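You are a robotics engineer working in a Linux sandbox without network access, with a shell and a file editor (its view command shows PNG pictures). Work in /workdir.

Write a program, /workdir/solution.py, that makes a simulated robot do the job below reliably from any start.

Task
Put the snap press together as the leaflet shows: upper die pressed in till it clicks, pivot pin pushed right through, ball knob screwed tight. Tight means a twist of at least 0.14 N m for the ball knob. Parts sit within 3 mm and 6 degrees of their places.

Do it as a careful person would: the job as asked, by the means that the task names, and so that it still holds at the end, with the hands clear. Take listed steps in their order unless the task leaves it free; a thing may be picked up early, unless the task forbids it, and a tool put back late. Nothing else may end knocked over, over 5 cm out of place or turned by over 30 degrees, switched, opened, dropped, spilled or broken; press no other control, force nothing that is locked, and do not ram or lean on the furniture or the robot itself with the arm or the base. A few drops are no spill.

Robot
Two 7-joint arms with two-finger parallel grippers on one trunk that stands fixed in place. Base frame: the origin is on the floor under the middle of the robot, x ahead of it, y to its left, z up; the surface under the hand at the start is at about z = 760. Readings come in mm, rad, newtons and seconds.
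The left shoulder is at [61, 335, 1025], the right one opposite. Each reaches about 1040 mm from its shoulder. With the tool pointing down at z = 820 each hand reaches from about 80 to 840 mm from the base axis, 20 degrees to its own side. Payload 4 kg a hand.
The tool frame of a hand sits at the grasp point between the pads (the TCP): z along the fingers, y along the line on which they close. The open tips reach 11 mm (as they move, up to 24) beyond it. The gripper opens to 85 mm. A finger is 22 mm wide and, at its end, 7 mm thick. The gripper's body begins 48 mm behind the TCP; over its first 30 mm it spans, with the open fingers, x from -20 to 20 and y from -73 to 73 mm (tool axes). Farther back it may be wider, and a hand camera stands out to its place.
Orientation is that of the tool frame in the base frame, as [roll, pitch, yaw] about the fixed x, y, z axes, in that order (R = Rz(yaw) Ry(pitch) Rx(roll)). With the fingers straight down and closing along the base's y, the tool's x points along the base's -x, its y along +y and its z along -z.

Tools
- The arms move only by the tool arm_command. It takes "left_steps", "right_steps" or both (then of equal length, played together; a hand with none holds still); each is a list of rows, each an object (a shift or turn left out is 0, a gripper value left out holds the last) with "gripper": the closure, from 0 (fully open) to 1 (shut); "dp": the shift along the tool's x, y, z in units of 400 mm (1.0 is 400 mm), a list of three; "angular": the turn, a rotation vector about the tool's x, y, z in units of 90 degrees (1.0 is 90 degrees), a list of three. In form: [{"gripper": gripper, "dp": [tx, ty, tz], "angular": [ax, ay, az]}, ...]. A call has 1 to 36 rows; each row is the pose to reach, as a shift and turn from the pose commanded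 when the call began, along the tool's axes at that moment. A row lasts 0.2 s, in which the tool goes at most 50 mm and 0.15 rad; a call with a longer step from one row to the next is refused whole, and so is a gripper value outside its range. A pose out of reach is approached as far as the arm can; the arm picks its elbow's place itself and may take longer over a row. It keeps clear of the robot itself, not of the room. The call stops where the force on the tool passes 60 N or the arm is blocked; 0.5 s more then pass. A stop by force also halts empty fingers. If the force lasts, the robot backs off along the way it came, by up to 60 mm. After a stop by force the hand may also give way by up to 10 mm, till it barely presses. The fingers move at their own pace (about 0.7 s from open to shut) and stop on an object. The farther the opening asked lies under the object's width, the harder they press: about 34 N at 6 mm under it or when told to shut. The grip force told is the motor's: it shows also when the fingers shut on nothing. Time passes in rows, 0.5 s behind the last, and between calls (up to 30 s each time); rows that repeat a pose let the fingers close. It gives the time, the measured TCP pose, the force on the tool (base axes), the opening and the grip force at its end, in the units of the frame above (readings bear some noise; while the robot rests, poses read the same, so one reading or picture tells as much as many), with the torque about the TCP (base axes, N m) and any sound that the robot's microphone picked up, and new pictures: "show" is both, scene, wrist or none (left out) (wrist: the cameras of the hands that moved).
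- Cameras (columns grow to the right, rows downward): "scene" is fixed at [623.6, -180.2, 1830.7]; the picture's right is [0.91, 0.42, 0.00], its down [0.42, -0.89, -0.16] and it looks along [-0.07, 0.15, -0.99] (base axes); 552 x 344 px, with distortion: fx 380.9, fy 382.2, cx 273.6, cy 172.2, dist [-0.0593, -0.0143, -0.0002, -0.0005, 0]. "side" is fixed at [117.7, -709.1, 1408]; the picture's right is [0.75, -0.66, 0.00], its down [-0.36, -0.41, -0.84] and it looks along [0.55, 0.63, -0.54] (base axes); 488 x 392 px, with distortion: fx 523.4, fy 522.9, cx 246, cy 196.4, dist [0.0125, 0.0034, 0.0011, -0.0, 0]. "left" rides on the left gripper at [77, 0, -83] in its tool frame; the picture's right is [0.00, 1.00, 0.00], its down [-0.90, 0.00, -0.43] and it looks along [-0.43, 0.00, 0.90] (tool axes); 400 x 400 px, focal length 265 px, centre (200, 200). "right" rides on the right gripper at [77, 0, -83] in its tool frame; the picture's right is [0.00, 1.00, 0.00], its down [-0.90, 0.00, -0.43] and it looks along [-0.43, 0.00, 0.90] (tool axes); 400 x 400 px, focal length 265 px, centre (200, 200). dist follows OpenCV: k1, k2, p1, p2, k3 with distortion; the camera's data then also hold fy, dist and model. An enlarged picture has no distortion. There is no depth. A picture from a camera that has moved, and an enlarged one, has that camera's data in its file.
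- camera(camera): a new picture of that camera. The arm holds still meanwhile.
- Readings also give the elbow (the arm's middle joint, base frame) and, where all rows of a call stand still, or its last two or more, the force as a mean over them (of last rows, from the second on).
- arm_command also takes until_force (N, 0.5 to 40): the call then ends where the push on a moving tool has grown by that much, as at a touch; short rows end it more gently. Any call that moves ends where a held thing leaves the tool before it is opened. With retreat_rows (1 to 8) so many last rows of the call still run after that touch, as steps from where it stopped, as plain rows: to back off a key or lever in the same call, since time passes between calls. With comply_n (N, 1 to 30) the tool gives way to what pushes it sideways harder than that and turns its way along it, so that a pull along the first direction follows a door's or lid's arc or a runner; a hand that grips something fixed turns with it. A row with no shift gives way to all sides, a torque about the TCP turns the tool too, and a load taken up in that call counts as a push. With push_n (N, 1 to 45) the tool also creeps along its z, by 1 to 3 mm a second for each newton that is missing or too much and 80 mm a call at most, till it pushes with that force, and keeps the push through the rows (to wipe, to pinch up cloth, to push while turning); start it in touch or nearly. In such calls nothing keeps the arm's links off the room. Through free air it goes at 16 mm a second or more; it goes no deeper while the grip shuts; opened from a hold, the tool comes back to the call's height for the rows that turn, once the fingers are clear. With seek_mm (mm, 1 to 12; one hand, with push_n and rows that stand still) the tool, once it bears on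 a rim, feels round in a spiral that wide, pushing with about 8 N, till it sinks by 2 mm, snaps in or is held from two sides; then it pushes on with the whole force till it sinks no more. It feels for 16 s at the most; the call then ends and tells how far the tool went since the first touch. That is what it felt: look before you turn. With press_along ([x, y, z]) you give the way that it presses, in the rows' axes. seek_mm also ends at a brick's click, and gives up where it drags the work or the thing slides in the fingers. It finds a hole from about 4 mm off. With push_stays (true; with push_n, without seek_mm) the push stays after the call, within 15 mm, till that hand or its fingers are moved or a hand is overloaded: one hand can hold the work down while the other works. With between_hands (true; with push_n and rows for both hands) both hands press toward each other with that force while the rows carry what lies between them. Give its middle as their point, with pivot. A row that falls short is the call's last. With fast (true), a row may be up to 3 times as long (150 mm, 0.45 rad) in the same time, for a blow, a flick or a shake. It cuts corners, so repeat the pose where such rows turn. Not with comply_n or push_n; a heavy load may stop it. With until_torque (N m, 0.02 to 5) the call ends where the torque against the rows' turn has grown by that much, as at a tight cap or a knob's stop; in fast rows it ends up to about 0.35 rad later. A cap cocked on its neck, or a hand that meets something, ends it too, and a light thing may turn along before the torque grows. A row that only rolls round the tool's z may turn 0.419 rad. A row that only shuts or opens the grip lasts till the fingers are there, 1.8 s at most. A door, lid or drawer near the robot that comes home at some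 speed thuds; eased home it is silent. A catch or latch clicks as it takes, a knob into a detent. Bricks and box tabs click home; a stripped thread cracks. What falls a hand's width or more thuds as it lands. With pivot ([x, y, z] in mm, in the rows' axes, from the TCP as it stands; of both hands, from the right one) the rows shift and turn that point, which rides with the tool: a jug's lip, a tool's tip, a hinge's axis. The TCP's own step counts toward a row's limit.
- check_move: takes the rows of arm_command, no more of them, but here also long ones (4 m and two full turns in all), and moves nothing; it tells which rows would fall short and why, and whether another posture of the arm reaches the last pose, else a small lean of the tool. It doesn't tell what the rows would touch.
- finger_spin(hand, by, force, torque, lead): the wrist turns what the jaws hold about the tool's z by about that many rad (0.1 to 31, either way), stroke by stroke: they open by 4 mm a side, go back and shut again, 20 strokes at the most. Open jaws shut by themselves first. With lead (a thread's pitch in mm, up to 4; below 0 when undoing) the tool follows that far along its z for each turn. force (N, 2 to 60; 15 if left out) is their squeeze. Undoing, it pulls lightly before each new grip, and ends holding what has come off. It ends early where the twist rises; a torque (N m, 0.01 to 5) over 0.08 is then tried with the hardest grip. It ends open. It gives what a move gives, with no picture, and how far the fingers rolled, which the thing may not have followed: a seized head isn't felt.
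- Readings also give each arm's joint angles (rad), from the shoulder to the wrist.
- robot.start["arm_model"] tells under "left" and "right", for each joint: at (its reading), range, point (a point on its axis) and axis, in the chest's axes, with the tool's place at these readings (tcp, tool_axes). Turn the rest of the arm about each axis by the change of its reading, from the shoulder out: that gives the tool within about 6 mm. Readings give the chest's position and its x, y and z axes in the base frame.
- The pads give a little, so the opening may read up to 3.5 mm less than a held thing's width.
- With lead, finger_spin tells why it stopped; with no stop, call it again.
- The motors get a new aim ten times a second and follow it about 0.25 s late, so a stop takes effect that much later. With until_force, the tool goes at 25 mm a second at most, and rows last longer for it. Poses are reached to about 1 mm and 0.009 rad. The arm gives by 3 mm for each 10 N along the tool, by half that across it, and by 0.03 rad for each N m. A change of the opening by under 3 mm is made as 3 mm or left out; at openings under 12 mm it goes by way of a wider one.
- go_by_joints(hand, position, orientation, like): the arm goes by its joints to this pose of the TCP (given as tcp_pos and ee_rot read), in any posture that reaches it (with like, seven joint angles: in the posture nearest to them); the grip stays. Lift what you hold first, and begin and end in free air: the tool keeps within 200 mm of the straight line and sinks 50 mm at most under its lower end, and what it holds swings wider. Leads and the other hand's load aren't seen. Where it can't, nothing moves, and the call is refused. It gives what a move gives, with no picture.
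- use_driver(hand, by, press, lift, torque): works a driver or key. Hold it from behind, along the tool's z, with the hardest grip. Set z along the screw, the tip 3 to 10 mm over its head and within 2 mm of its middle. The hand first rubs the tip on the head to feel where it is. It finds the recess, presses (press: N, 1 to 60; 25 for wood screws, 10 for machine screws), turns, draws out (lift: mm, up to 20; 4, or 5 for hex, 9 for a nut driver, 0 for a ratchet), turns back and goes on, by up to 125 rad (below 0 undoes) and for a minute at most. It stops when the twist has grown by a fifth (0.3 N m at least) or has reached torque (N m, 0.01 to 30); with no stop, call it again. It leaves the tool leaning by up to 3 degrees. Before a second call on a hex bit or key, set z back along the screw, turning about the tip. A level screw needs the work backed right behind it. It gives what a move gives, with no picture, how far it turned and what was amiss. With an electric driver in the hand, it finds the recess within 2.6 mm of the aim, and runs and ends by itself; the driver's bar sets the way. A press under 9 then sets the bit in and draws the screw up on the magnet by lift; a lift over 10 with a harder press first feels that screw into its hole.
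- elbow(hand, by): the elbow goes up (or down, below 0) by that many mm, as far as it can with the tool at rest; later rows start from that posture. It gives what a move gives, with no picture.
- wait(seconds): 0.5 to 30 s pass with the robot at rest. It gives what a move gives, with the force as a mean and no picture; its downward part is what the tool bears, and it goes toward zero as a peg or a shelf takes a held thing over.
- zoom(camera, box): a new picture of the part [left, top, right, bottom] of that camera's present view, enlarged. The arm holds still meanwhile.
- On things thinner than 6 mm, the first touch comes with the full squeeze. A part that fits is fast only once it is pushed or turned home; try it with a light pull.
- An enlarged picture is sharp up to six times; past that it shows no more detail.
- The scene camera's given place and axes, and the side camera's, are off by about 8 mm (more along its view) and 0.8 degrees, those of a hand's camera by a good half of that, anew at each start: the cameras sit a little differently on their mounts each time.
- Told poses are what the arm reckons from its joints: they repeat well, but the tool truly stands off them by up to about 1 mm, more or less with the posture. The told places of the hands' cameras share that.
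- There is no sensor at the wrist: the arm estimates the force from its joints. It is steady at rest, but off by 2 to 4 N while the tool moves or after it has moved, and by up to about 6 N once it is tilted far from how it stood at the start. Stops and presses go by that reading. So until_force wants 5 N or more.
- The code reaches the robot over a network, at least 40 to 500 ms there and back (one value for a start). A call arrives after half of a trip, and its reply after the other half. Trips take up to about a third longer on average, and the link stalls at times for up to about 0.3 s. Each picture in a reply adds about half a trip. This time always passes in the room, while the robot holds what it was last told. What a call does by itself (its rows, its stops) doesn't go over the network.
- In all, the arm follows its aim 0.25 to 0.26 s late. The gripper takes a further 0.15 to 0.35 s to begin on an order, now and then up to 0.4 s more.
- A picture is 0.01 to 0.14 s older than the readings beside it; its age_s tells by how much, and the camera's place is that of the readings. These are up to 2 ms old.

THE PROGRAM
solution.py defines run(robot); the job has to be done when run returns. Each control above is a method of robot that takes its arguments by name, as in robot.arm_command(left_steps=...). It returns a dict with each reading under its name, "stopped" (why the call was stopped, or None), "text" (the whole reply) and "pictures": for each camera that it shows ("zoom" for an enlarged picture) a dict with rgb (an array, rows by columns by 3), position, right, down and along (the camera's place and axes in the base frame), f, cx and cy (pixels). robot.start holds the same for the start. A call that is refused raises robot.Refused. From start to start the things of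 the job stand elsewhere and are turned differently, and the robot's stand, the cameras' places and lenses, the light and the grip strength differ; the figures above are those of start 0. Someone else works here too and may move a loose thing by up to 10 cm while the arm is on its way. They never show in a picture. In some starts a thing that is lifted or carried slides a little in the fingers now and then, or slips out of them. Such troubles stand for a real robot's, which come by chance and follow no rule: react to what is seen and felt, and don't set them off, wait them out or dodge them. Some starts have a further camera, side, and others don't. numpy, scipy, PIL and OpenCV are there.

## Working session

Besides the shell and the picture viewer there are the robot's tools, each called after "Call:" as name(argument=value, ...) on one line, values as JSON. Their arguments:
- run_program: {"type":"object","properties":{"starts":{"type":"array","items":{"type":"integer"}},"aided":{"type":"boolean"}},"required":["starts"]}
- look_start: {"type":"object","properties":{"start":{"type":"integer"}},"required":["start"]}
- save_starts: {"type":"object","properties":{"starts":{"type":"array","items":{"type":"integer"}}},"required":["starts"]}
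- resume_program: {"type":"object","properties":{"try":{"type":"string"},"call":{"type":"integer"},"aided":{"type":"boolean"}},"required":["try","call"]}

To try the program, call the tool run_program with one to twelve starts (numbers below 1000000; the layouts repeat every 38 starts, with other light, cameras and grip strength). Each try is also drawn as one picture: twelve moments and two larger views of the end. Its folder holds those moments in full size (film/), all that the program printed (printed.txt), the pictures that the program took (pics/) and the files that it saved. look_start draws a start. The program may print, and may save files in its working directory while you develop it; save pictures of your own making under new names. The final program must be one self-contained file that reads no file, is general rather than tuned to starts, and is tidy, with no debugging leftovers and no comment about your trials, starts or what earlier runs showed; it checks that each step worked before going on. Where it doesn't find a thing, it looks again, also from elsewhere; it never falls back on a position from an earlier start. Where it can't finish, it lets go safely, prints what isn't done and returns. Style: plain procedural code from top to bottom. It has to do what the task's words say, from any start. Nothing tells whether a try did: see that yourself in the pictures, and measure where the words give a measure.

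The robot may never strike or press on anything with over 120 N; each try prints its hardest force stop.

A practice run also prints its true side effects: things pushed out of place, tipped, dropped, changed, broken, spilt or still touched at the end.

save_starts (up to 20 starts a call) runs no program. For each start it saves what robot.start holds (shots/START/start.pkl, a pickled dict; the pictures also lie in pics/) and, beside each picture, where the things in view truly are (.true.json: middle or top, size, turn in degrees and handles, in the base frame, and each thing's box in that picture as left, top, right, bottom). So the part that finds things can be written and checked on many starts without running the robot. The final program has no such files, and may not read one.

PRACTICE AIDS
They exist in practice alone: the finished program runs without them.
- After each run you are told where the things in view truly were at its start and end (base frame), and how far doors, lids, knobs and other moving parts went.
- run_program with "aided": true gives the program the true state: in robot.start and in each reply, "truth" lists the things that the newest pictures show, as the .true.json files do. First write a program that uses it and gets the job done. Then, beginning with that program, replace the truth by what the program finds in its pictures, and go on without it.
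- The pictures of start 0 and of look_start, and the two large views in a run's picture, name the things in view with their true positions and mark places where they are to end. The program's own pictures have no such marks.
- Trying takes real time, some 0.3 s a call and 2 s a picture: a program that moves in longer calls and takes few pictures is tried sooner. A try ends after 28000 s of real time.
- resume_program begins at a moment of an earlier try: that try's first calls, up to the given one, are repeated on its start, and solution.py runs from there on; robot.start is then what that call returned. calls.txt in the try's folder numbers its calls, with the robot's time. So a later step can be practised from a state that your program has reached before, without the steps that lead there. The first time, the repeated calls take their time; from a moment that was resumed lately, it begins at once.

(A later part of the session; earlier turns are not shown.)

```bash
cd /workdir/dev; cat p5_job.py
```

```text
# ---------------------------------------------------------------- handling the parts

PITCH = 1.25               # of the knob's thread
TIGHT = 0.2                # N m; the knob needs 0.14, and the reading is rough
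SPIRAL = np.array([shift(*turn("z", 137.5 * k)[:3, 0] * k ** 0.5 * 0.65) for k in range(7)])


def go(hand, pose, angles):
    if not travel(hand, pose, angles):
        raise Setback(f"the {hand} arm found no way")


def close_on(hand, name, width):
    """Shut the jaws; they must come to rest at the part's width."""
    if abs(set_jaws(hand, 0) - width) > 3.5:
        set_jaws(hand, width + SPARE)
        settle(hand, tool(hand) @ BACK)
        raise Setback(f"the fingers missed the {name}")


def reach_in(hand, name, goal):
    """Bring the open fingers along their own line round the part."""
    settle(hand, goal @ shift(z=-32), 0.5)
    if ease(hand, goal, 4, 10) > 2.5:
        settle(hand, tool(hand) @ BACK)
        raise Setback(f"the fingers met something on their way to the {name}")
    settle(hand, goal, 0.5)


def let_go(hand, at_seat=False):
    name, _, width = held.pop(hand)
    set_jaws(hand, parted(name, width, at_seat))
    settle(hand, tool(hand) @ BACK)


def press(hand, way, newtons, move=LEVEL, **options):
    return follow(hand, [move] * 8, push_n=float(newtons), press_along=list(np.array(way, float) @ tool(hand)[:3, :3]), **options)


def hold_down(hand, spots, newtons, others):
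    """Press straight down on one of the spots with shut fingertips, and stay so; gives whether the hand could do that."""
    cost, path, angles = plan_touch(hand, spots, others, push=-newtons)
    if np.isinf(cost):
        return False
    set_jaws(hand, 0)
    go(hand, path[0], angles)
    for push in newtons * np.array([1, 0.88, 0.76, 0.6]):
        settle(hand, path[1], 0.5)
        unloaded = force(hand)
        if not press(hand, (0, 0, -1), push, push_stays=True)["stopped"]:
            sideways = (force(hand) - unloaded) * (1, 1, 0)
            if not press(hand, (0, 0, -1), push, shift(*sideways / 3 @ tool(hand)[:3, :3]), push_stays=True)["stopped"]:
                return True
    settle(hand, path[0])
    return False


def put_down(hand, onward=None):
    """Lay the held part on a free spot of the table."""
    park(OTHER[hand])
    cost, path, angles = plan_rest(hand, onward)
    if np.isinf(cost):
        raise Setback(f"there is no place to lay the {held[hand][0]} down")
    go(hand, path[0], angles)
    ease(hand, raised(path[1], -1), 4)
    name, carried, _ = held[hand]
    things[name] = tool(hand) @ carried
    let_go(hand)


def steady_rest(hand):
    """A lever that lies askew between its rest's posts may be wedged there: hold the rest down with this hand."""
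    if "rest" not in things:
        return False
    lever = inv(things["rest"]) @ things["lever"]
    if not (5 < lowest("lever", lever) < 12 and 2.5 < abs(heading(lever)) < 177.5):
        return False
    others = robot_balls(hand)
    others = np.r_[others, part_balls("lever", things["lever"])]
    spots = [things["rest"] @ shift(*spot) for spot in grid((-64, -36, 0, 36, 64), (-26, 26), 11)]
    return hold_down(hand, spots, 10, np.r_[others, others + (0, 0, LIFTS["lever"], 0)])


def fetch(name, onward, relay):
    """Pick the part up in a grip that leads on into the press."""
    for _, hand, grip, path, angles in plan_fetch(name, things[name], onward, relay)[:4]:
        park(OTHER[hand])
        set_jaws(hand, grip["width"] + SPARE)
        if travel(hand, path[0], angles):
            break
    else:
        raise Setback(f"no hand can take the {name} where it is")
    pose = last_look(hand, name)
    path = pose @ inv(things[name]) @ path
    reach_in(hand, name, path[2])
    steadied = name == "lever" and steady_rest(OTHER[hand])
    close_on(hand, name, grip["width"])
    del things[name]
    held[hand] = name, inv(path[2]) @ pose, grip["width"]
    glide(hand, path[3], 4)
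    if steadied:
        settle(OTHER[hand], raised(tool(OTHER[hand]), LIFTS[name]) @ BACK)
        park(OTHER[hand])
    glide(hand, path[-1], 8)


def see_held(hand, loose=False):
    """Measure the held part with both hands' cameras as they stand; gives its pose as the other hand reckons it."""
    name, carried, _ = held[hand]
    views = [shoot(camera, corners(name, tool(hand) @ carried), 15) for camera in (hand, OTHER[hand])]
    if not measure_held(hand, views, loose):
        raise Setback(f"the {name} doesn't show in the hand as it should")
    return as_told(views[1], tool(hand) @ held[hand][1])


def hand_over(hand, give, give_angles, grip, take, take_angles):
    """Pass the held part to the other hand."""
    other, name = OTHER[hand], held[hand][0]
    go(hand, give, give_angles)
    set_jaws(other, grip["width"] + SPARE)
    go(other, tool(hand) @ held[hand][1] @ take @ BACK, take_angles)
    reach_in(other, name, see_held(hand) @ take)
    close_on(other, name, grip["width"])
    held[other] = name, inv(take), grip["width"]
    let_go(hand)


def bring(name, plan_end=plan_seat):
    """Get the part to just before its seat, by way of the other hand or the table if need be; gives the hand that has it."""
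    onward = onward_costs(name, plan_end)
    relay = min(costs.min() for costs in onward.values()) + RELAY
    for _ in range(6):
        if not held:
            fetch(name, onward, relay)
        hand = next(iter(held))
        park(OTHER[hand])
        cost, path, angles = plan_end(hand, name, present_grip(hand))
        if meeting := plan_meeting(hand, onward, min(cost, relay)):
            hand_over(hand, *meeting)
        elif cost < relay:
            go(hand, path[0], angles)
            settle(hand, path[2])
            return hand
        else:
            put_down(hand, onward)
            locate(name)
            relay += 3 * RELAY
    raise Setback(f"the hands can't bring the {name} to the press")


def line_up(hand, name):
    """Measure the held part against the press with both hands' cameras; gives whether that worked."""
    points = np.r_[corners(name, tool(hand) @ held[hand][1]), corners(name, before_seat(name, WAYS[name][2]))]
    fork = placed(things["frame"], grid((60, 115), (-20, 20), (190, 255)))
    views = []
    for target in (points, fork if name == "lever" else points):
        views += filter(None, [look(target, 22, views, **CLOSE_UP, hands=[OTHER[hand]])])
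    park(OTHER[hand])
    views = [shoot(hand, points, 22)] + views
    shown = measure_held(hand, views)
    if name == "ram" and borne_out("spring", {**scene(), name: tool(hand) @ held[hand][1]}, views)[0] < 0.35 - link["doubt"] / 6:
        raise Setback("the spring doesn't show under the ram")
    return shown


def aim(hand, distance, offset=LEVEL):
    """The tool's pose that has the held part so far before its seat, and off by an offset in the seat's axes."""
    name, carried, _ = held[hand]
    seat = before_seat(name, distance)
    angle = heading(inv(seat) @ tool(hand) @ carried)
    if name in ("ram", "lever"):
        angle = 360 / len(TURNS[name]) * round(angle * len(TURNS[name]) / 360)
    return seat @ offset @ turn("z", angle) @ inv(carried)


def standing_out(hand):
    """How far before its seat the held part is."""
    name, carried, _ = held[hand]
    return (inv(before_seat(name, 0)) @ tool(hand) @ carried)[2, 3] * (-1 if name == "upper die" else 1)


def come_near(hand, name, offset=LEVEL):
    """Bring the held part to just before the rim of its seat; gives whether nothing was in the way."""
    _, wait, clear, _, _ = WAYS[name]
    settle(hand, aim(hand, wait, offset), 0.4)
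    return ease(hand, aim(hand, clear, offset), 3) < 2


def feel_in(hand, name, offset=LEVEL):
    """Ease the held part into its seat, trying in a spiral if it meets the rim; gives whether it got there."""
    _, _, clear, inside, end = WAYS[name]
    for around in offset @ SPIRAL if come_near(hand, name, offset) else ():
        settle(hand, aim(hand, clear, around), 0.25)
        if ease(hand, aim(hand, inside, around), 1) < 1.8:
            return ease(hand, aim(hand, end - 0.7, around), 2) < 2.5
    return False


def seat_ram(hand, name):
    """Set the ram's end on its close-fitting hole, let the hand feel its way in, and see that the ram went along."""
    _, _, clear, inside, end = WAYS[name]
    for angle in (0, 1.5, -1.5) if come_near(hand, name) else ():
        settle(hand, aim(hand, clear, turn("z", angle)), 0.4)
        if ease(hand, aim(hand, inside, turn("z", angle)), 1) > 1.5:
            press(hand, (0, 0, -1), 8, seek_mm=3)
        if standing_out(hand) < inside + 1.5:
            ease(hand, raised(tool(hand), end - standing_out(hand)), 1)
            measure_held(hand, [shoot(hand, corners(name, before_seat(name, end)), 22)])
            return standing_out(hand) < inside + 2
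    return False


def sank(hand, distance, offset):
    """Ease the held part on to so far before its seat; gives whether the hand's camera shows that it went along."""
    name = held[hand][0]
    ease(hand, aim(hand, distance, offset), 1.5)
    return measure_held(hand, [shoot(hand, corners(name, before_seat(name, distance)), 22)]) and standing_out(hand) < distance + 3


def seat_lever(hand, name):
    """Lower the lever into the fork, clear of the back stop and with its heel off the cheeks, then slide it back against the stop."""
    _, _, clear, inside, _ = WAYS[name]
    ahead = shift(x=-5.5)
    for aside in (0, 0, 0.8, -0.8) if come_near(hand, name, ahead) else ():
        settle(hand, aim(hand, clear, ahead @ shift(y=aside)), 0.25)
        if sank(hand, inside, ahead @ shift(y=aside)) and sank(hand, -0.7, ahead):
            settle(hand, aim(hand, 0.4, ahead), 0.4)
            glide(hand, aim(hand, 0.4, shift(x=2)), 0.7, until_force=6)
            return True
    return False


def frame_tipped(hand):
    """Whether this hand's camera shows the frame leaning away from the pin."""
    name, carried, _ = held[hand]
    view = shoot(hand, corners(name, before_seat(name, 0)), 35)
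    angles = np.arange(-0.6, 7, 0.3)
    leaning = [things["frame"] @ shift(y=47) @ turn("x", -angle) @ shift(y=-47) for angle in angles]
    shares = np.array([support("frame", {"frame": pose, name: tool(hand) @ carried}, view)[0] for pose in leaning])
    return shares[angles > 1.3].max() > shares[angles < 1.3].max() + 0.05


def push_pin(hand, name):
    """Push the pin into the fork in stages, as the frame may give way if it misses a hole; gives whether it is through all three."""
    if not come_near(hand, name):
        return False
    settle(hand, aim(hand, WAYS[name][2]), 0.25)
    for distance in (WAYS[name][3], 22, 9):
        if ease(hand, aim(hand, distance), 1.5) > 2 or frame_tipped(hand):
            return False
    ease(hand, aim(hand, -0.5), 1.5)
    return not frame_tipped(hand)


def hold_ram(hand):
    return hold_down(hand, [things["frame"] @ shift(z=FORK_FLOOR + 3)], 40, robot_balls(hand))


def press_die(hand):
    """Press the upper die up harder and harder till it clicks or gives way in the fingers; gives whether it clicked."""
    for newtons in (12, 17, 22, 26, 30, 35):
        if "snap" in link["heard"] or standing_out(hand) < -2.5 or press(hand, UP, newtons)["stopped"]:
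            break
    press(hand, UP, 2)
    clicked = "snap" in link["heard"] and "pop" not in link["heard"]
    link["stiff"] += not clicked
    return clicked


def snap_in(hand, name):
    """Hold the ram down with the other hand, and press the upper die into it."""
    if not hold_ram(OTHER[hand]):
        return False
    link["heard"] = ""
    clicked = feel_in(hand, name) and press_die(hand)
    settle(OTHER[hand], raised(tool(OTHER[hand]), 45))
    if not clicked and link["stiff"] > 1:
        raise Setback("the upper die doesn't click")
    return clicked


def perch_die(low, pose, angles):
    """Stand the upper die on the low hand's level fingers, at this pose beside the press."""
    name = "upper die"
    top = bring(name, functools.partial(plan_perch, low, exact_postures(low, pose, angles)[0]))
    set_jaws(low, LEDGE["width"])
    go(low, pose, angles)
    settle(low, pose, 0.5)
    seen, perch = see_held(top), tool(low) @ inv(LEDGE["pose"])
    goal = perch @ turn("z", heading(inv(perch) @ seen)) @ inv(seen) @ tool(top)
    settle(top, raised(goal, 5), 0.5)
    ease(top, goal, 1, 6)
    let_go(top)
    held[low] = name, inv(LEDGE["pose"]), LEDGE["width"]


def slip_under_ram(low):
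    """Lift the ram a little with the other hand, bring the perched die under it, and lower it onto the die's stem."""
    top = OTHER[low]
    see_held(low, loose=True)
    cost, path, angles = easiest(plan_lift(top, grip) for grip in GRIPS["ram"] if grip["zone"] == "head")
    if np.isinf(cost):
        raise Setback("no hand can lift the ram")
    set_jaws(top, RAM_HEAD + SPARE)
    go(top, path[0], angles)
    grasp = shift(*(last_look(top, "ram") - scene()["ram"])[:2, 3]) @ path[1]
    reach_in(top, "ram", grasp)
    close_on(top, "ram", RAM_HEAD)
    ease(top, raised(grasp, 8), 1, 12)
    settle(low, aim(low, 7.5) @ shift(z=-40), 0.5)
    ease(low, aim(low, 7.5), 3)
    on_stem = False
    for around in SPIRAL if measure_held(low, [shoot(low, corners("upper die", before_seat("upper die", 0)), 30)], loose=True) else ():
        settle(low, aim(low, 4.5, around), 0.3)
        if on_stem := ease(top, grasp, 1) < 2:
            break
        ease(top, raised(grasp, 8), 1, 12)
    set_jaws(top, RAM_HEAD + SPARE)
    settle(top, tool(top) @ BACK)
    return on_stem


def snap_from_below():
    """Push the upper die in from beneath, for a snap that is stiffer than the pads' hold; gives the hand, or None if none gets there."""
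    cost, path, angles, low = plan_ledge()
    if np.isinf(cost):
        return None
    name, top, clicked = "upper die", OTHER[low], False
    perch_die(low, path[0], angles)
    try:
        if slip_under_ram(low) and hold_ram(top):
            link["heard"] = ""
            ease(low, aim(low, WAYS[name][4]), 1)
            clicked = press_die(low) or press_die(low)
            settle(top, raised(tool(top), 45))
            settle(low, aim(low, 6), 1)
    finally:
        pose = tool(low) @ held.pop(low)[1]
        if not clicked:
            things[name] = pose
        set_jaws(low, 30)
        settle(low, tool(low) @ BACK)
    if not clicked:
        raise Setback("the upper die doesn't click")
    return low


def off_place(name, pose):
    """How far, in mm, the ends of a part's axis are from their places; the lever may swing sideways in its fork."""
    ends = corners(name, LEVEL) * ((1, 0, 0) if name == "lever" else UP)
    errors = placed(inv(before_seat(name, 0)) @ pose, ends) - ends
    return norm(errors * ((1, 0, 0.3) if name == "lever" else 1), axis=1).max()


def check(name, hand=None):
    """Measure where a part sits in the press, beginning with this hand's camera; gives how far along its axis it stands out."""
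    expected = scene()[name]
    views = [shoot(hand, corners(name, expected), 25)] if hand else []
    for count, enough in ((2, 0.72), (4, 0.6)):
        for _ in range(count - len(views)):
            views += filter(None, [look(corners(name, expected), 25, views, **CLOSE_UP)])
        pose = measure(name, expected, expected, FORKED if name == "lever" else SEATED, views) if views else None
        if pose is not None and off_place(name, pose) < LIMITS[name] and borne_out(name, {**scene(), name: pose}, views)[0] > enough:
            fitted[name] = inv(things["frame"]) @ pose
            return (inv(before_seat(name, 0)) @ pose)[2, 3]
    del fitted[name]
    things[name] = expected if pose is None else pose
    raise Setback(f"the {name} isn't in its place")


def set_in(hand, name):
    """Line the held part up with its seat, set it in and let go."""
    step = {"ram": seat_ram, "upper die": snap_in, "lever": seat_lever, "pin": push_pin}.get(name, feel_in)
    for _ in range(3):
        if line_up(hand, name) and step(hand, name):
            return let_go(hand, at_seat=True)
        settle(hand, aim(hand, WAYS[name][1]))
    raise Setback(f"the {name} didn't go in")


def fit_part(name):
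    """Bring the part to the press and set it in; gives the hand that did it."""
    hand = bring(name)
    try:
        set_in(hand, name)
    except Setback:
        if hand in held:
            ease(hand, aim(hand, WAYS[name][1]), 3)
            raise
        things.pop(name, None)
        for side in HANDS:
            back_off(side)
    return hand


def put_in(name):
    """Find a part, put it into the press and see that it sits."""
    stiff = name == "upper die" and link["stiff"] > 1
    for hand in [hand for hand in held if held[hand][0] != name or stiff]:
        put_down(hand)
    if not held:
        locate(name)
        if off_place(name, things[name]) < LIMITS[name]:
            fitted[name] = inv(things["frame"]) @ things.pop(name)
            check(name)
            return
    hand = stiff and snap_from_below() or fit_part(name)
    fitted[name] = inv(things["frame"]) @ before_seat(name, WAYS[name][4] * (name == "knob"))
    if check(name, hand) > 1.5 and name == "pin":
        push_pin_home()


def poke_pin(hand, path, angles, depth):
    """Bring shut fingertips before the pin's head, and go on along the pin by this depth."""
    park(OTHER[hand])
    set_jaws(hand, 0)
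    go(hand, path[0], angles)
    settle(hand, path[1], 0.5)
    ease(hand, shift(*things["frame"][:3, 1] * depth) @ path[1], 1)


def push_pin_home():
    """See that the pin is right through; push on its head with a fingertip if it isn't."""
    for allowed in (1.2, 1.6, 2, 2.4):
        if (out := check("pin")) < allowed:
            return
        cost, path, angles, hand = easiest((*plan_poke(hand, out), hand) for hand in HANDS)
        if np.isfinite(cost):
            poke_pin(hand, path, angles, out + 4.5)
            settle(hand, path[0])
            fitted["pin"] = SEATS["pin"]
    raise Setback("the pin isn't right through")


def stroke(hand, start, grip, degrees, squeeze):
    """Swing the open jaws back to start, shut them on the knob, turn it and open them; gives the twist that it bore at the end."""
    def arc(first, last):
        return [row(inv(tool(hand)) @ start @ inv(grip["pose"]) @ turn("z", -angle) @ shift(z=-angle / 150) @ grip["pose"])
                for angle in np.linspace(first, last, 2 + int(abs(last - first) / 7.6))[1:]]

    back = arc(heading(start @ inv(tool(hand))), 0)
    reply = call("arm_command", **{hand + "_steps": back + [{**back[-1], **jaws(grip["width"] - squeeze)}] * 2 + arc(0, degrees)})
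    loaded, width = torque(hand), opening(hand)
    set_jaws(hand, grip["width"] + SPARE)
    if reply["stopped"] or abs(width - grip["width"]) > 3.5:
        raise Setback("the fingers lost the knob")
    borne, along = loaded - torque(hand), tool(hand)[:3, 2]
    return min(borne[2], borne @ along / along[2])


def centre_knob():
    """Bring the lever to the middle of its fork by the knob, with a finger of the other hand before the pin's head.

    Gives the hand, its pose with open jaws round the knob, the grip, and the other hand's plan.
    """
    cost, path, angles, hand, grip, guard = plan_turning()
    if np.isinf(cost):
        raise Setback("no hand can turn the knob")
    if guard:
        poke_pin(OTHER[hand], *guard[1:], 2.3)
    else:
        park(OTHER[hand])
    set_jaws(hand, grip["width"] + SPARE)
    go(hand, path[0], angles)
    start = shift(*last_look(hand, "knob")[:2, 3] - before_seat("knob", 3)[:2, 3]) @ path[1]
    reach_in(hand, "knob", start)
    close_on(hand, "knob", grip["width"])
    start = shift(*-things["frame"][:3, 1] * fitted["knob"][1, 3]) @ start
    settle(hand, start, 0.4)
    set_jaws(hand, grip["width"] + SPARE)
    fitted["lever"], fitted["knob"][:2, 3] = SEATS["lever"], SEATS["knob"][:2, 3]
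    return hand, start, grip, guard


def leave_knob(hand, guard):
    """Draw both hands away; gives how far the knob stands above its seat."""
    settle(hand, tool(hand) @ BACK)
    if guard:
        settle(OTHER[hand], guard[1][0])
    return check("knob", hand)


def screw_knob(squeeze):
    """Screw the knob down, in long strokes while it stands high, till the fingers slip on it; gives whether it is tight."""
    quarters = int((fitted["knob"][2, 3] - SEATS["knob"][2, 3] - 1.2) / PITCH * 4)
    hand, start, grip, guard = centre_knob()
    firm = []
    for count in range(max(quarters, 0) + 45):
        fitted["knob"][2, 3] = SEATS["knob"][2, 3] + max(quarters - count, 0) * PITCH / 4
        degrees = 25 if any(firm[-1:]) else 90 if count < quarters else 35
        firm.append(stroke(hand, start, grip, degrees, squeeze) > TIGHT)
        if tight := firm[-1] and any(firm[-3:-1]):
            break
    return leave_knob(hand, guard) < 2.5 and tight


def tighten():
    """Screw the knob tight, with a harder squeeze if the fingers slip too soon."""
    push_pin_home()
    if not any(screw_knob(squeeze) for squeeze in (4.5, 6, 9)):
        raise Setback("the knob isn't tight")


def straighten():
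    """See that the tightening has neither left the lever askew in its fork nor worked the pin out."""
    for allowed in (1.6, 2.2, 2.8, 3.4):
        if abs(fitted["knob"][1, 3]) < allowed:
            return push_pin_home()
        hand, _, _, guard = centre_knob()
        leave_knob(hand, guard)
    raise Setback("the lever stands askew")


def back_off(hand):
    """Draw the hand away if it stands close to anything."""
    balls, poses = tool_balls(hand), np.array([tool(hand), tool(hand) @ BACK, raised(tool(hand), 55)])
    here, behind, _ = room_gap(placed(poses, balls[:, :3]), balls[:, 3], scene())
    if here < 12:
        ease(hand, poses[1 if behind > here else 2], 5, 12)


def frame_stands():
    """Measure the frame anew from two sides; gives whether it is about where it was."""
    views, pose = [], things["frame"]
    for _ in range(2):
        views += filter(None, [look(corners("frame", pose)[::5], 30, views, (300, 380), (35, 50, 65))])
        if not views:
            return False
        pose = refined("frame", pose, views, scene(fitted), STANDING / 2)
    if borne_out("frame", {**scene(), "frame": pose}, views)[0] < 0.55:
        return False
    things["frame"] = pose
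    return True


def recover(step):
    """After a setback, get the hands clear and see whether the things, the frame and its newest part still stand as they did."""
    for hand in HANDS:
        back_off(hand)
    whole = clear_overview()
    survey_all(whole, but=step)
    if not frame_stands():
        find_frame(whole)
        frame_stands()
    if step in things and over_seat(step, things[step]):
        locate(step)
    if fitted and not (step in things and over_seat(step, things[step])):
        check(list(fitted)[-1])


def steps_left(done):
    """What is still to do; what was done to the knob counts only while it is in its place."""
    if "knob" not in fitted:
        done -= {"tightening", "straightening"}
    return [step for step in ("bearings", *SEATS, "tightening", "straightening") if step not in done and step not in fitted]


def run(robot):
    wake(robot)
    done, setbacks, shaken = set(), [], False
    while (left := steps_left(done)) and setbacks.count(step := left[0]) < 9:
        link["doubt"] = 0.3 * setbacks.count(step)
        try:
            if shaken:
                shaken = False
                recover(step)
            elif step in SEATS:
                put_in(step)
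            else:
                {"bearings": get_bearings, "tightening": tighten, "straightening": straighten}[step]()
                done.add(step)
        except (Setback, robot.Refused) as trouble:
            print(f"{step}: {trouble}")
            setbacks.append(step)
            shaken = step != "bearings"
    for hand in HANDS:
        try:
            if hand in held:
                put_down(hand)
            park(hand)
        except (Setback, robot.Refused) as trouble:
            print(trouble)
    print(f"Not done: {', '.join(left)}." if left else "The press is put together.")
```

```bash
cd /workdir/dev; cat p2_arm.py; cat x16.py; cat dbg.py
```

```text
# ---------------------------------------------------------------- the robot's body

CAMERA = shift(77, 0, -83) @ turn("y", -25.45) @ turn("z", 90)
SWIVELS = np.radians([-40, -20, 0, 15, 30, 45, 60, 72, 84, 92, 98, 104])    # of the elbow, outward from upright
# For the five joints that bear an upright load: which of upper arm, forearm and hand each carries, its limit in N m, and its N m per rad.
CARRIED = np.array([(1, 1, 1), (1, 1, 1), (0, 1, 1), (0, 0, 1), (0, 0, 1)])
MOTORS, STIFFNESS = np.array([40, 40, 40, 9, 9]), np.array([840, 840, 840, 430, 430])
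WEIGHTS = np.array([23.1, 11.1, 4.7])      # N m that each link adds when it is level
SAG = 37.0                                 # mm behind its aim at which the arm counts as blocked


def tip(width):
    """How far the fingertips reach beyond the TCP at this opening."""
    return np.sqrt(57 ** 2 - (width / 2 - 5.5) ** 2) - 33


def hand_balls(width):
    """The gripper as balls (x, y, z, radius) in the tool's axes."""
    y, z = width / 2, tip(width)
    knuckle, elbow = np.array([0, y + 23, z - 50]), np.array([0, 56 + width / 11, -66 - width / 4])
    finger = [(grid((-7.5, -2.5, 2.5, 7.5), y + 3.5, z - np.arange(3.5, 36, 5)), 3.5),
              (grid(0, y + 6.7, z - np.arange(11, 40, 6)), 7),
              (grid((-7, 7), y + np.array([7, 15, 23]), z - 46), 7.5),
              (np.linspace(knuckle, elbow, 4)[1:], 14)]
    finger += [(np.linspace((x, y + 7, z - 62), (x, 14, -76), 3), 8) for x in (-11.5, 11.5)]
    body = [(grid(0, (-22, 0, 22), (-69, -88)), 22), (circle(27, -112, 8), 14),
            (grid(0, 0, np.arange(-130, -260, -30)), 42), (grid(-42, (-5, 5), (-95, -112)), 17),
            (grid(82, (-4, 4), -99), 23), (grid(55, 0, -115), 12), (grid(60, (-30, 0, 30), -150), 25)]
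    parts = finger + [(points * (1, -1, 1), radius) for points, radius in finger] + body
    return np.vstack([np.c_[points, np.full(len(points), radius)] for points, radius in parts])


def part_balls(name, pose):
    """A part as small balls along the edges of its solids' boxes."""
    balls = []
    for piece in SHAPES[name]["solids"]:
        low, high = piece["low"], piece["high"]
        radius = min(high - low) / 2
        axes = [np.linspace(a + radius, b - radius, 1 + int((b - a - 1.5 * radius) // radius)) for a, b in zip(low, high)]
        centres = placed(pose, grid(*axes))
        balls.append(np.c_[centres, np.full(len(centres), radius * 1.2)])
    return np.vstack(balls)


def load_arm(model, chest):
    arm = {"at": np.array(model["at"]), "range": np.array(model["range"]), "axis": unit(np.array(model["axis"])),
           "point": np.array(model["point"]) + chest, "tool": shift(*(np.array(model["tcp"]) + chest))}
    arm["tool"][:3, :3] = Rotation.from_matrix(np.array(model["tool_axes"]).T).as_matrix()
    tool, points, axes = (value[0] for value in forward(arm, np.zeros(7)))
    arm.update(shoulder=points[1], lengths=np.diff(np.r_[points[[1, 3, 5], 2], tool[2, 3]]),
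               signs=axes.sum(1).round(), upright=tool[:3, :3])
    return arm


def forward(arm, angles):
    """Tool poses, and points and axes of the joints, for a stack of postures."""
    angles = np.atleast_2d(angles)
    pose = np.tile(np.eye(4), (len(angles), 1, 1))
    points, axes = [], []
    for point, axis, change in zip(arm["point"], arm["axis"], (angles - arm["at"]).T):
        points.append(pose[:, :3, :3] @ point + pose[:, :3, 3])
        axes.append(pose[:, :3, :3] @ axis)
        pose[:, :3, :3] = pose[:, :3, :3] @ Rotation.from_rotvec(change[:, None] * axis).as_matrix()
        pose[:, :3, 3] = points[-1] - pose[:, :3, :3] @ point
    return pose @ arm["tool"], np.stack(points, 1), np.stack(axes, 1)


def exact_postures(hand, poses, angles):
    """The postures next to the given ones that put the tool at the poses."""
    arm = arms[hand]
    for _ in range(12):
        tools, points, axes = forward(arm, angles)
        errors = np.c_[(poses[..., :3, 3] - tools[:, :3, 3]) / 300, rotation_of(poses @ inv(tools))]
        rates = np.concatenate([np.cross(axes, tools[:, None, :3, 3] - points) / 300, axes], 2)
        steps = (rates @ np.linalg.solve(rates.swapaxes(1, 2) @ rates + 1e-3 * np.eye(6), errors[..., None]))[..., 0]
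        angles = np.clip(angles + steps / np.maximum(1, 2 * abs(steps).max(1, keepdims=True)), *(arm["range"] + (0.04, -0.04)).T)
    return angles


def ball_joint(rotation):
    """Both ways to make a rotation from turns about z, y and z."""
    first = np.arctan2(rotation[..., 1, 2], rotation[..., 0, 2])
    second = np.arccos(np.clip(rotation[..., 2, 2], -1, 1))
    third = np.arctan2(rotation[..., 2, 1], -rotation[..., 2, 0])
    other = [first - np.copysign(np.pi, first), -second, third - np.copysign(np.pi, third)]
    return np.stack([first, second, third], -1), np.stack(other, -1)


def all_postures(hand, poses):
    """For each pose: angles [..., swivel, branch, 7], elbows, wrist, and whether it is in reach."""
    arm = arms[hand]
    upper, fore, last = arm["lengths"]
    wrist = (poses[..., :3, 3] - last * poses[..., :3, 2])[..., None, :]
    span = norm(wrist - arm["shoulder"], axis=-1, keepdims=True)
    along = (wrist - arm["shoulder"]) / span
    sideways = unit(np.cross(UP, along))
    out = np.cos(SWIVELS)[:, None] * np.cross(along, sideways) + SIDE[hand] * np.sin(SWIVELS)[:, None] * sideways
    cosine = np.clip((upper ** 2 + span ** 2 - fore ** 2) / (2 * upper * span), -0.9999, 0.9999)
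    u = cosine * along + np.sqrt(1 - cosine ** 2) * out
    elbow = arm["shoulder"] + upper * u
    v = unit(wrist - elbow)
    hinge = np.cross(out, along)
    shoulders = ball_joint(np.stack([np.cross(hinge, u), hinge, u], -1))
    wrists = ball_joint(np.stack([np.cross(hinge, v), hinge, v], -2) @ (poses[..., None, :3, :3] @ arm["upright"].T))
    bend = np.radians(degrees_between(u, v))[..., None]
    angles = np.stack([np.concatenate([s, bend, w], -1) for s in shoulders for w in wrists], -2)
    return angles * arm["signs"], elbow, wrist, span[..., 0, 0] < upper + fore - 6


def arm_balls(hand, elbow, wrist):
    """Upper arm and forearm as balls, with some room to spare."""
    shoulder = arms[hand]["shoulder"]
    centres = [shoulder + (elbow - shoulder) * t for t in (0.4, 0.55, 0.7, 0.85)]
    centres += [elbow + (wrist - elbow) * t for t in (0, 0.2, 0.4, 0.6, 0.8, 1)]
    return np.stack(centres, -2), np.array([62.0] * 5 + [56.0] * 5)


def tool_balls(hand):
    """The gripper as it is now, with what it holds."""
    balls = hand_balls(opening(hand))
    return np.r_[balls, part_balls(*held[hand][:2])] if hand in held else balls


def body_balls(hand, angles, balls):
    tools, points, _ = forward(arms[hand], angles)
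    centres, radii = arm_balls(hand, points[:, 3], points[:, 5])
    return np.concatenate([centres, placed(tools, balls[:, :3])], 1), np.r_[radii, balls[:, 3]]


def room_gap(centres, radii, obstacles, far=40.0):
    """The least gap between each set of balls and the table or the obstacles."""
    points = centres.reshape(-1, 3)
    radii = np.broadcast_to(radii, centres.shape[:-1]).ravel()
    gaps = np.minimum(points[:, 2] - TABLE - radii, far)
    for name, pose in obstacles.items():
        box = corners(name, pose)
        near = np.flatnonzero(points[:, 2] - radii - far < box[:, 2].max())
        near = near[np.maximum(box.min(0) - points[near], points[near] - box.max(0)).max(1) < radii[near] + far]
        local = placed(inv(pose), points[near])
        for piece in SHAPES[name]["solids"] if len(near) else ():
            close = np.maximum(piece["low"] - local, local - piece["high"]).max(1) - radii[near] < gaps[near]
            index = near[close]
            depth = (local[close] @ piece["normals"].T - piece["reach"]).max(1)
            gaps[index] = np.minimum(gaps[index], depth - radii[index])
    return gaps.reshape(centres.shape[:-1]).min(-1)


def ball_gap(centres, radii, others, far=40.0):
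    """The least gap between each set of balls and some other balls (x, y, z, radius)."""
    points = centres.reshape(-1, 3)
    radii = np.broadcast_to(radii, centres.shape[:-1]).ravel()
    gaps = np.full(len(points), far)
    for group in (others[others[:, 3] < 12], others[others[:, 3] >= 12]):
        if len(group):
            low, high = (group[:, :3] - group[:, 3:]).min(0), (group[:, :3] + group[:, 3:]).max(0)
            near = np.flatnonzero(np.maximum(low - points, points - high).max(1) < radii + far)
            gaps[near] = np.minimum(gaps[near], (cdist(points[near], group[:, :3]) - group[:, 3]).min(1) - radii[near])
    return gaps.reshape(centres.shape[:-1]).min(-1)


def robot_balls(hand, other_angles=None):
    """What this hand's arm must keep clear of: the trunk's post, both arms' feet and the other arm."""
    feet = [np.c_[grid(*arms[side]["shoulder"][:2], np.arange(780, 1050, 60)), np.full(5, 58)] for side in HANDS]
    post = np.c_[grid(0, 0, np.arange(780, 1700, 50)), np.full(19, 55)]
    other = OTHER[hand]
    centres, radii = body_balls(other, posture(other) if other_angles is None else other_angles, tool_balls(other))
    return np.vstack(feet + [post, np.c_[centres[0], radii]])


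def strength(hand, poses, elbow, wrist, push):
    """How hard, in N, each posture can press up (or down, for a push below 0) before a motor gives out or the arm sags too far."""
    links = np.stack(np.broadcast_arrays(unit(elbow - arms[hand]["shoulder"]), unit(wrist - elbow), poses[..., None, :3, 2]))
    upper, fore, last = links
    axes = unit(np.stack([np.cross(UP, upper), upper, np.cross(upper, fore), fore, np.cross(fore, last)]) + 1e-9)
    moments = np.einsum("j...k,l...k->...jl", axes, np.cross(links, UP)) * CARRIED
    levers, weights = moments @ (arms[hand]["lengths"] + (0, 0, 15)) / 1000 + 1e-9, moments @ WEIGHTS
    spare = (MOTORS - np.sign(levers * push) * weights) / abs(levers)
    return np.minimum(spare.min(-1), SAG / (1000 * levers ** 2 / STIFFNESS).sum(-1))


def best_postures(hand, paths, obstacles, others, push=0):
    """For each path of tool poses, its easiest first posture and that one's strain (inf if there is none)."""
    angles, elbow, wrist, in_reach = all_postures(hand, paths)
    low, high = arms[hand]["range"].T
    margin = np.minimum(angles - low, high - angles).min(-1)
    centres, radii = arm_balls(hand, elbow, wrist)
    gap = np.minimum(room_gap(centres, radii, obstacles), ball_gap(centres, radii, others))[..., None]
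    strain = (np.maximum(0, 0.5 - margin) * 4 + np.maximum(0, 0.6 - abs(angles[..., 5])) * 4
              + np.maximum(0, 0.75 - angles[..., 3]) * 4 + np.maximum(0, 30 - gap) / 30
              + 0.3 * abs(SWIVELS - 0.3)[:, None] + 0.3 * (angles[..., 1] < 0))
    if push:
        strain[:, -2] += 1.5 * np.maximum(0, abs(push) - strength(hand, paths[:, -2], elbow[:, -2], wrist[:, -2], push))[..., None]
    else:
        strain[..., SWIVELS > np.pi / 2, :] = np.inf
    strain[(margin < 0.12) | (gap < 0) | ~in_reach[..., None, None]] = np.inf
    jumps = abs(np.diff(angles, axis=1)).max(-1).max(1, initial=0)
    strain = np.where(jumps < 1.2, strain.max(1) + 0.5 * jumps, np.inf).reshape(len(paths), -1)
    first = angles[:, 0].reshape(len(paths), -1, 7)
    pick = (strain + 0.06 * abs(first - posture(hand)).sum(-1)).argmin(1)
    rows = np.arange(len(paths))
    return first[rows, pick], strain[rows, pick]


# ---------------------------------------------------------------- readings and moves

def call(control, **arguments):
    """Use a control of the robot; note its readings and sounds, and whether a hand has lost its part."""
    reply = getattr(link["robot"], control)(**arguments)
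    link.update({key: value for key, value in reply.items() if key.startswith(HANDS)})
    link["heard"] += "".join(line for line in reply["text"].splitlines() if line.startswith("heard"))
    for hand, (name, carried, width) in list(held.items()):
        if opening(hand) < max(width - 5, 3):
            del held[hand]
            things[name] = shift(*middle_of(name, tool(hand) @ carried)[:2]) @ laid(name, LEVEL)
            raise Setback(f"the {name} slipped out of the fingers")
    return reply


def tool(hand):
    pose = shift(*link[hand + "_tcp_pos"])
    pose[:3, :3] = Rotation.from_euler("xyz", link[hand + "_ee_rot"]).as_matrix()
    return pose


def posture(hand):
    return np.array(link[hand + "_joint angles"])


def opening(hand):
    return link[hand + "_opening"]


def force(hand):
    return np.array(link[hand + "_ft_force"])


def torque(hand):
    return np.array(link[hand + "_wrist_torque"])


def row(change):
    return {"dp": list(change[:3, 3] / 400), "angular": list(rotation_of(change) * 2 / np.pi)}


def jaws(width):
    return {"gripper": float(np.clip(1 - width / 85, 0, 1))}


def follow(hand, changes, **options):
    """Move the tool through poses given in its own axes, one in each row."""
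    return call("arm_command", **{hand + "_steps": [row(change) for change in changes]}, **options)


def glide(hand, goal, step, **options):
    """Move the tool straight to the goal, by about step mm a row."""
    change = inv(tool(hand)) @ goal
    way, angle = change[:3, 3], rotation_of(change)
    count = int(np.clip(np.ceil(max(norm(way) / step, norm(angle) / min(0.09, step / 100))), 1, 36))
    return follow(hand, [shift(*way * t) @ spin(angle * t) for t in np.arange(1, count + 1) / count], **options)


def short_of(hand, goal):
    return norm(tool(hand)[:3, 3] - goal[:3, 3])


def settle(hand, goal, within=2.0):
    """Move straight to the goal through free air, and correct till the tool is there."""
    for _ in range(5):
        if glide(hand, goal, 10)["stopped"]:
            raise Setback(f"the {hand} arm was stopped on its way")
        if short_of(hand, goal) < within and norm(rotation_of(inv(goal) @ tool(hand))) < within / 50:
            return
    if short_of(hand, goal) > within + 3:
        raise Setback(f"the {hand} arm fell short")


def ease(hand, goal, step, limit=8):
    """Move straight to the goal till something resists; gives how far short of it the tool is."""
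    for _ in range(4):
        before = short_of(hand, goal)
        if not glide(hand, goal, step, until_force=limit)["stopped"] or not 1.5 < short_of(hand, goal) < before - 3:
            break
    return short_of(hand, goal)


def set_jaws(hand, width):
    call("arm_command", **{hand + "_steps": [jaws(width)] * 2})
    return opening(hand)


def fall_risk(hand, angles, goal):
    """How badly the held part would fare if it fell from these postures: from high up, askew, or near the table's edge."""
    name, carried, _ = held[hand]
    poses = forward(arms[hand], np.vstack([angles, goal]))[0] @ carried
    height = placed(poses, corners(name, LEVEL))[..., 2].min(1) - TABLE
    borders = ConvexHull(link["places"]).equations
    outside = np.maximum(0, (poses[:, :2, 3] @ borders[:, :2].T + borders[:, 2]).max(1))
    return (height / 40 + outside / 25 + degrees_between(poses[:, 2, :3], poses[-1, 2, :3]) / 50)[:-1]
< truncated lines 299-342 >
...gths.shape)
        lengths *= 1 + np.maximum(0, (4 * risks + risks.diagonal() + risks.diagonal()[:, None]) / 6)
    cleared = set()
    for _ in range(1500):
        before = dijkstra(lengths, indices=1, return_predecessors=True)[1]
        if before[0] < 0:
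            break
        way = [0]
        while way[-1] != 1:
            way.append(before[way[-1]])
        for a, b in zip(way, way[1:]):
            if (a, b) not in cleared:
                line = np.linspace(nodes[a], nodes[b], 3 + int(norm((nodes[a] - nodes[b]) * weights) / 0.04))
                if not (free(line[2::5]).all() and free(line).all()):
                    lengths[a, b] = lengths[b, a] = 0
                    break
                cleared.add((a, b))
        else:
            return nodes[way]
    return None


def short_swings(hand, start, goal):
    """Ends of swings so short that the tool's way in each is nearly straight, and slow if it holds a part."""
    middle = (start + goal) / 2
    a, b, c = forward(arms[hand], [start, middle, goal])[0][:, :3, 3]
    if norm(b - (a + c) / 2) < 18 and abs(goal - start).max() < 1.6 and (hand not in held or norm(c - a) < 70):
        return [goal]
    return short_swings(hand, start, middle) + short_swings(hand, middle, goal)


def swing(hand, pose, angles):
    """Go by the joints to a pose; gives whether the arm was stopped."""
    return call("go_by_joints", hand=hand, position=list(pose[:3, 3]), like=list(angles),
                orientation=list(Rotation.from_matrix(pose[:3, :3]).as_euler("xyz")))["stopped"]


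def travel(hand, pose, angles):
    """Bring the tool to a pose in free air, in the given posture, round all that is in the way."""
    goal = exact_postures(hand, pose, angles)[0]
    for _ in range(4):
        way = find_way(hand, posture(hand), goal, scene())
        if way is None:
            continue
        stops = [stop for a, b in zip(way, way[1:]) for stop in short_swings(hand, a, b)]
        poses = list(forward(arms[hand], stops)[0][:-1]) + [pose]
        try:
            for there, stop in zip(poses, stops):
                before = tool(hand), posture(hand)
                if swing(hand, there, stop):
                    swing(hand, *before)
                    raise Setback(f"the {hand} arm met something")
            return True
        except link["robot"].Refused:
            continue
    return False


def rate_paths(hand, paths, bodies, obstacles, least, others, push=0):
    """Cost (inf if it can't be done) and first posture for each path of tool poses; bodies has the tool's balls at each pose.

    After setbacks the costs are blurred, so that a plan that failed isn't all that is tried.
    """
    cost, angles = np.full(len(paths), np.inf), np.zeros((len(paths), 7))
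    good = np.flatnonzero(all_postures(hand, paths)[3].all(1))
    gap = np.full(len(paths), np.inf)
    for k, balls in enumerate(bodies):
        centres = placed(paths[good, k], balls[:, :3])
        gap[good] = np.minimum(gap[good], room_gap(centres, balls[:, 3], obstacles, least + 6))
        gap[good] = np.minimum(gap[good], ball_gap(centres, balls[:, 3], others, least + 6))
        good = good[gap[good] > least]
    if len(good):
        angles[good], strain = best_postures(hand, paths[good], obstacles, others, push)
        cost[good] = strain + np.maximum(0, least + 5 - gap[good]) / 3 + chance.exponential(link["doubt"], len(good))
        cost[good] += 0.2 * abs(angles[good] - posture(hand)).sum(1) * (hand in held)
    return cost, angles


def go_to_best(hand, poses, extra):
    """Travel to the easiest of these poses and open the jaws, if empty, out of the camera's way; gives whether it got to one."""
    balls = tool_balls(hand) if hand in held else hand_balls(85)
    cost, angles = rate_paths(hand, poses[:, None], [balls], scene(), 18, robot_balls(hand))
    cost = cost + extra + 0.1 * abs(angles - posture(hand)).sum(1)
    there = any(travel(hand, poses[best], angles[best]) for best in np.argsort(cost)[:3] if np.isfinite(cost[best]))
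    if there and hand not in held and opening(hand) < 80:
        set_jaws(hand, 85)
    return there


def wake(robot):
    link.update(robot.start, robot=robot, heard="", doubt=0, stiff=0)
    for hand in HANDS:
        arms[hand] = load_arm(robot.start["arm_model"][hand], np.array(robot.start["chest position"]))
    eyes.update({camera: np.eye(4) for camera in robot.start["pictures"]})



def _stroke(r, m, hand, start, grip, degrees, squeeze):
    pass
_stroke0 = stroke
def stroke(hand, start, grip, degrees, squeeze):
    def report(tag):
        axis = start @ inv(grip["pose"]); now = tool(hand) @ inv(grip["pose"])
        guess = shift(*now[:3, 3]); view = shoot(hand, corners("knob", guess), 25)
        p = refined("knob", guess, [view], {}, np.array([5, 5, 2, .1, .1, .1])); p = as_told(view, p)
        R = things["frame"][:3, :3].T
        say(tag, "tool-axis", R @ (now - axis)[:3, 3], "ang %.0f" % heading(now @ inv(axis)), "knob-axis", R @ (p - axis)[:3, 3], "sup %.2f" % support("knob", {"knob": p}, view)[0], "jaw dir %.0f" % heading(inv(things["frame"]) @ tool(hand) @ turn("z", 90)),
            "F", R @ force(hand), R @ force(OTHER[hand]), "q", posture(hand), truth("knob"), truth("frame"))
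    def arc(first, last):
        return [row(inv(tool(hand)) @ start @ inv(grip["pose"]) @ turn("z", -angle) @ shift(z=-angle / 150) @ grip["pose"])
                for angle in np.linspace(first, last, 2 + int(abs(last - first) / 7.6))[1:]]
    back = arc(heading(start @ inv(tool(hand))), 0)
    call("arm_command", **{hand + "_steps": back}); report("back")
    back = [row(LEVEL)]
    reply = call("arm_command", **{hand + "_steps": back + [{**back[-1], **jaws(grip["width"] - squeeze)}] * 2 + arc(0, degrees)})
    loaded, width = torque(hand), opening(hand); say("width", width, "F", things["frame"][:3, :3].T @ force(hand))
    set_jaws(hand, grip["width"] + SPARE); report("end ")
    link["n"] = link.get("n", 0) + 1
    if link["n"] > 7 or reply["stopped"] or abs(width - grip["width"]) > 3.5: raise SystemExit
    return 0
steps_left = lambda done: ["tightening"]


# ---- development harness
import pickle, time, base64
np.set_printoptions(precision=2, suppress=True, linewidth=200)
NAMES = {"snap press frame": "frame", "lower die": "lower die", "return spring": "spring", "square ram": "ram", "press lever": "lever",
         "pivot pin": "pin", "upper die": "upper die", "ball knob": "knob", "die rack": "rack", "pin cradle": "cradle", "lever rest": "rest"}
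TRUTH, T0, N, DEPTH, SHOT = {}, time.time(), [0], [0], [0]
LOG = open("log.txt", "w")
def say(*a): _print("[%d %ds]" % (N[0], time.time() - T0) + " " * DEPTH[0], *a, flush=True, file=LOG)
_print = print
def print(*a): say("PRINT", *a); _print(*a, flush=True)
def wrap(name, after=None, before=None, nest=False):
    f = globals()[name]
    def g(*a, **k):
        memo = before(*a, **k) if before else None
        DEPTH[0] += nest
        try: r = f(*a, **k)
        finally: DEPTH[0] -= nest
        if after: after(r, memo, *a, **k)
        return r
    globals()[name] = g
def rel(P): 
    Q = inv(things["frame"]) @ P; return "%s r%s" % (Q[:3, 3], np.degrees(rotation_of(Q)).round(1))
def dev(name, P):
    Q = inv(before_seat(name, 0)) @ P; z = before_seat(name, 0)[:3, :3].T @ P[:3, 2]
    return "d%s tilt%s yaw %.1f" % (Q[:3, 3], np.degrees(z[:2]).round(1), heading(Q))
def picture(tag, views, poses, names):
    ims = []
    for view in views:
        k = 600 / max(view["rgb"].shape[:2]); im = cv2.resize((255 * (view["rgb"] / 255.) ** 0.75).astype(np.uint8), None, fx=k, fy=k, interpolation=cv2.INTER_CUBIC)
        for name in names:
            if name not in poses: continue
            P, W = outline(name, poses, view)
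            if len(P) == 0: continue
            s, nr, sz = across(view, P, W); ok = edge_gaps(view, s, nr)[0] < 1 + 0.4 / sz
            for p, o in zip((s + 0.5) * k - 0.5, ok): cv2.circle(im, (int(round(p[0])), int(round(p[1]))), 1, (0, 255, 255) if o else (255, 0, 255), -1)
        ims.append(cv2.copyMakeBorder(im, 0, 600 - im.shape[0], 0, 0, cv2.BORDER_CONSTANT))
    SHOT[0] += 1; f = "v%02d_%s" % (SHOT[0], tag.replace(" ", ""))
    cv2.imwrite(f + ".jpg", np.hstack(ims)[..., ::-1])
    pickle.dump(dict(views=[{k: v for k, v in w.items() if k not in ("edges", "colours", "top")} for w in views], poses=poses, eyes=dict(eyes), things=dict(things), fitted=dict(fitted),
                     tools={h: tool(h) for h in HANDS}, held=dict(held), truth=dict(TRUTH)), open(f + ".pkl", "wb"))
    return f
class Spy:
    def __init__(s, robot): s.r = robot; s.start = robot.start; s.Refused = robot.Refused
    def __getattr__(s, control):
        def f(**k):
            try: r = getattr(s.r, control)(**k)
            except s.r.Refused as e:
                say("REFUSED", control, str(e)[:150]); raise
            N[0] += 1; link["t"] = r.get("time_s", 0)
            for th in r.get("truth") or []: TRUTH[NAMES.get(th["name"], th["name"])] = th
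            if r["stopped"] and "as much as was asked" not in r["stopped"]: say("STOPPED", control, r["stopped"][:150])
            for l in r["text"].split("\n"):
                if l.startswith("heard") or "out of reach" in l: say("TEXT", l[:150])
            return r
        return f
def truth(name):
    t = TRUTH.get(name); return "" if not t else "truth %s y%s t%s" % (t["centre"], t["yaw"], t["tilt"])
def _state(name): pickle.dump(dict(things=things, fitted=fitted, held=held, eyes=eyes, arms=arms, places=link["places"], first=link["first view"], scene={k: v for k, v in link["pictures"]["scene"].items() if k != "rgb"}), open("state_%d.pkl" % N[0], "wb")); say("=====", name)
def _ease(r, m, hand, goal, step, limit=8):
    if link.get("verbose") or r > 1.5: say("ease", hand[0], "went %.1f short %.2f" % (m - r, r), "F", things["frame"][:3, :3].T @ force(hand))
def _measure(r, m, name, expected, axes, spread, views):
    poses = {**scene(), name: expected if r is None else r}
    f = picture("m_" + name, views, poses, ["frame", name] + ["lever"] * (name in ("knob", "pin")))
    say(f, "None" if r is None else "moved %s %s" % ((inv(axes) @ r @ inv(expected) @ axes)[:3, 3], np.degrees(rotation_of(inv(axes) @ r @ inv(expected) @ axes)).round(1)),
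        "sup", np.array([support(name, poses, v)[0] for v in views]), np.array([support("frame", poses, v)[0] for v in views]), "frame moved", (inv(m) @ things["frame"])[:2, 3].round(1),
        ("lever %s %s" % (dev("lever", poses["lever"]), np.array([support("lever", poses, v)[0] for v in views]))) if name in ("knob", "pin") and "lever" in fitted else "")
def _recognise(r, m, name, views, middle, reach, known, guesses=()):
    if views[-1]["camera"] != "scene" and name != "frame" and (len(views) > 1 or r[1] < 0.5):
        f = picture("r_" + name, views, {**known, **({name: r[0]} if r[1] else {})}, [name])
        say(f, None if not r[1] else "%s z%s sup %.2f" % (middle_of(name, r[0]).round(1), r[0][:3, 2], r[1]), truth(name))
def _survey(r, m, view, names):
    say(picture("survey", [view], scene(), list(scene())), " ".join("%s%s" % (n[:3], middle_of(n, things[n]).round().astype(int)) if n in things else n + ":NONE" for n in names))
def _plan(r, m, name, pose, onward, relay):
    if r and np.isfinite(relay): c, h, g, p, q = r[0]; say("plan", h, g["zone"], "slope %d" % np.degrees(np.arcsin(-p[2][2, 2])), "cost %.1f" % c, len(r))
wrap("put_in", before=_state, nest=True)
wrap("ease", _ease, lambda hand, goal, *a, **k: short_of(hand, goal))
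wrap("measure", _measure, lambda *a: things["frame"])
wrap("recognise", _recognise)
wrap("recognise_fallen", _recognise)
wrap("survey_all", lambda r, m, view, but=None: _survey(r, m, view, list(scene())))
wrap("plan_fetch", _plan)
wrap("calibrate", lambda r, m, views: say("calibrated", r[:3, 3], "%.1f" % heading(r), np.array([support("frame", {"frame": r}, v)[0] for v in views]), truth("frame"), views[0]["camera"], np.r_[eyes[views[0]["camera"]][:3, 3], np.degrees(rotation_of(eyes[views[0]["camera"]]))]))
wrap("close_on", lambda r, m, hand, name, width: name in fitted or say("grip", hand, name, m, "->", opening(hand), force(hand)), lambda hand, *a: opening(hand))
wrap("check", lambda r, m, name, *a, **k: say("check", name, "%.2f" % r, dev(name, things["frame"] @ fitted[name]), truth(name)))
wrap("press", lambda r, m, hand, way, n, *a, **k: say("press", hand[0], n, "z %.1f" % (tool(hand)[2, 3] - (aim(hand, 0)[2, 3] if hand in held else 0)), np.array([force(h)[2] for h in HANDS])))
wrap("tighten", before=lambda: _state("tighten"), nest=True)
wrap("straighten", before=lambda: _state("straighten"), nest=True)
wrap("recover", before=lambda s: _state("recover"), nest=True)
wrap("put_down", before=lambda hand, *a: say("put_down", hand))
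wrap("hand_over", before=lambda hand, give, *a: say("hand_over", hand, give[:3, 3].round()))
wrap("frame_tipped", lambda r, m, hand: r and say("frame_tipped", standing_out(hand)))
wrap("seat_lever", lambda r, m, hand, name: say("seat_lever", r, dev(name, tool(hand) @ held[hand][1])))
wrap("seat_ram", lambda r, m, hand, name: say("seat_ram", r, dev(name, tool(hand) @ held[hand][1])))
wrap("centre_knob", lambda r, m: say("centre_knob", r[0], r[2]["zone"], "guard", r[3] and "%.1f" % r[3][0], force(OTHER[r[0]])))
wrap("last_look", lambda r, m, hand, name: say("last_look", hand, name, (r - scene()[name])[:3, 3]))
wrap("stroke", lambda r, m, hand, start, grip, degrees, squeeze: say("stroke %d/%.1f twist %.2f" % (degrees, squeeze, r), link["heard"][-20:]) if r > 0.1 or link.get("verbose") else None)
wrap("hold_down", lambda r, m, hand, spots, n, o: say("hold_down", hand, n, r, force(hand), "slope %d" % np.degrees(np.arcsin(-tool(hand)[2, 2]))))
wrap("novelties", lambda r, m, view: say("novelties", [p[:2].round() for p in r]))
def _examine(r, m, name, guess): say("examine", name, middle_of(name, guess).round(), r)
wrap("examine", _examine)
wrap("travel", lambda r, m, hand, *a: r or say("travel failed", hand))
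_run = run
def run(robot):
    robot = Spy(robot)
    if "STATE" in globals():
        S = pickle.loads(base64.b64decode(STATE)); N[0] = CALL
        def wake(robot):
            link.update(robot.start, robot=robot, heard="", doubt=0, stiff=0, places=S["places"][:, :2], pictures={"scene": S["scene"]}); link["verbose"] = 1; link["first view"] = S.get("first")
            for k in ("things", "fitted", "held", "eyes", "arms"): globals()[k].update(S[k])
            call("wait", seconds=0.5)
        globals().update(wake=wake, get_bearings=lambda: None)
    _run(robot)
def _swivel(hand): return "elbow z %.0f q %s" % (link[hand + "_elbow"][2] - TABLE, posture(hand))
wrap("plan_ledge", lambda r, m: say("plan_ledge %.1f" % r[0], r[3], r[2]))
wrap("perch_die", lambda r, m, low, *a: (say("perched", _swivel(low)), _state("perched")))
wrap("slip_under_ram", lambda r, m, low: (say("slip_under_ram", r, dev("upper die", tool(low) @ held[low][1]), _swivel(low)), _state("under")))
```

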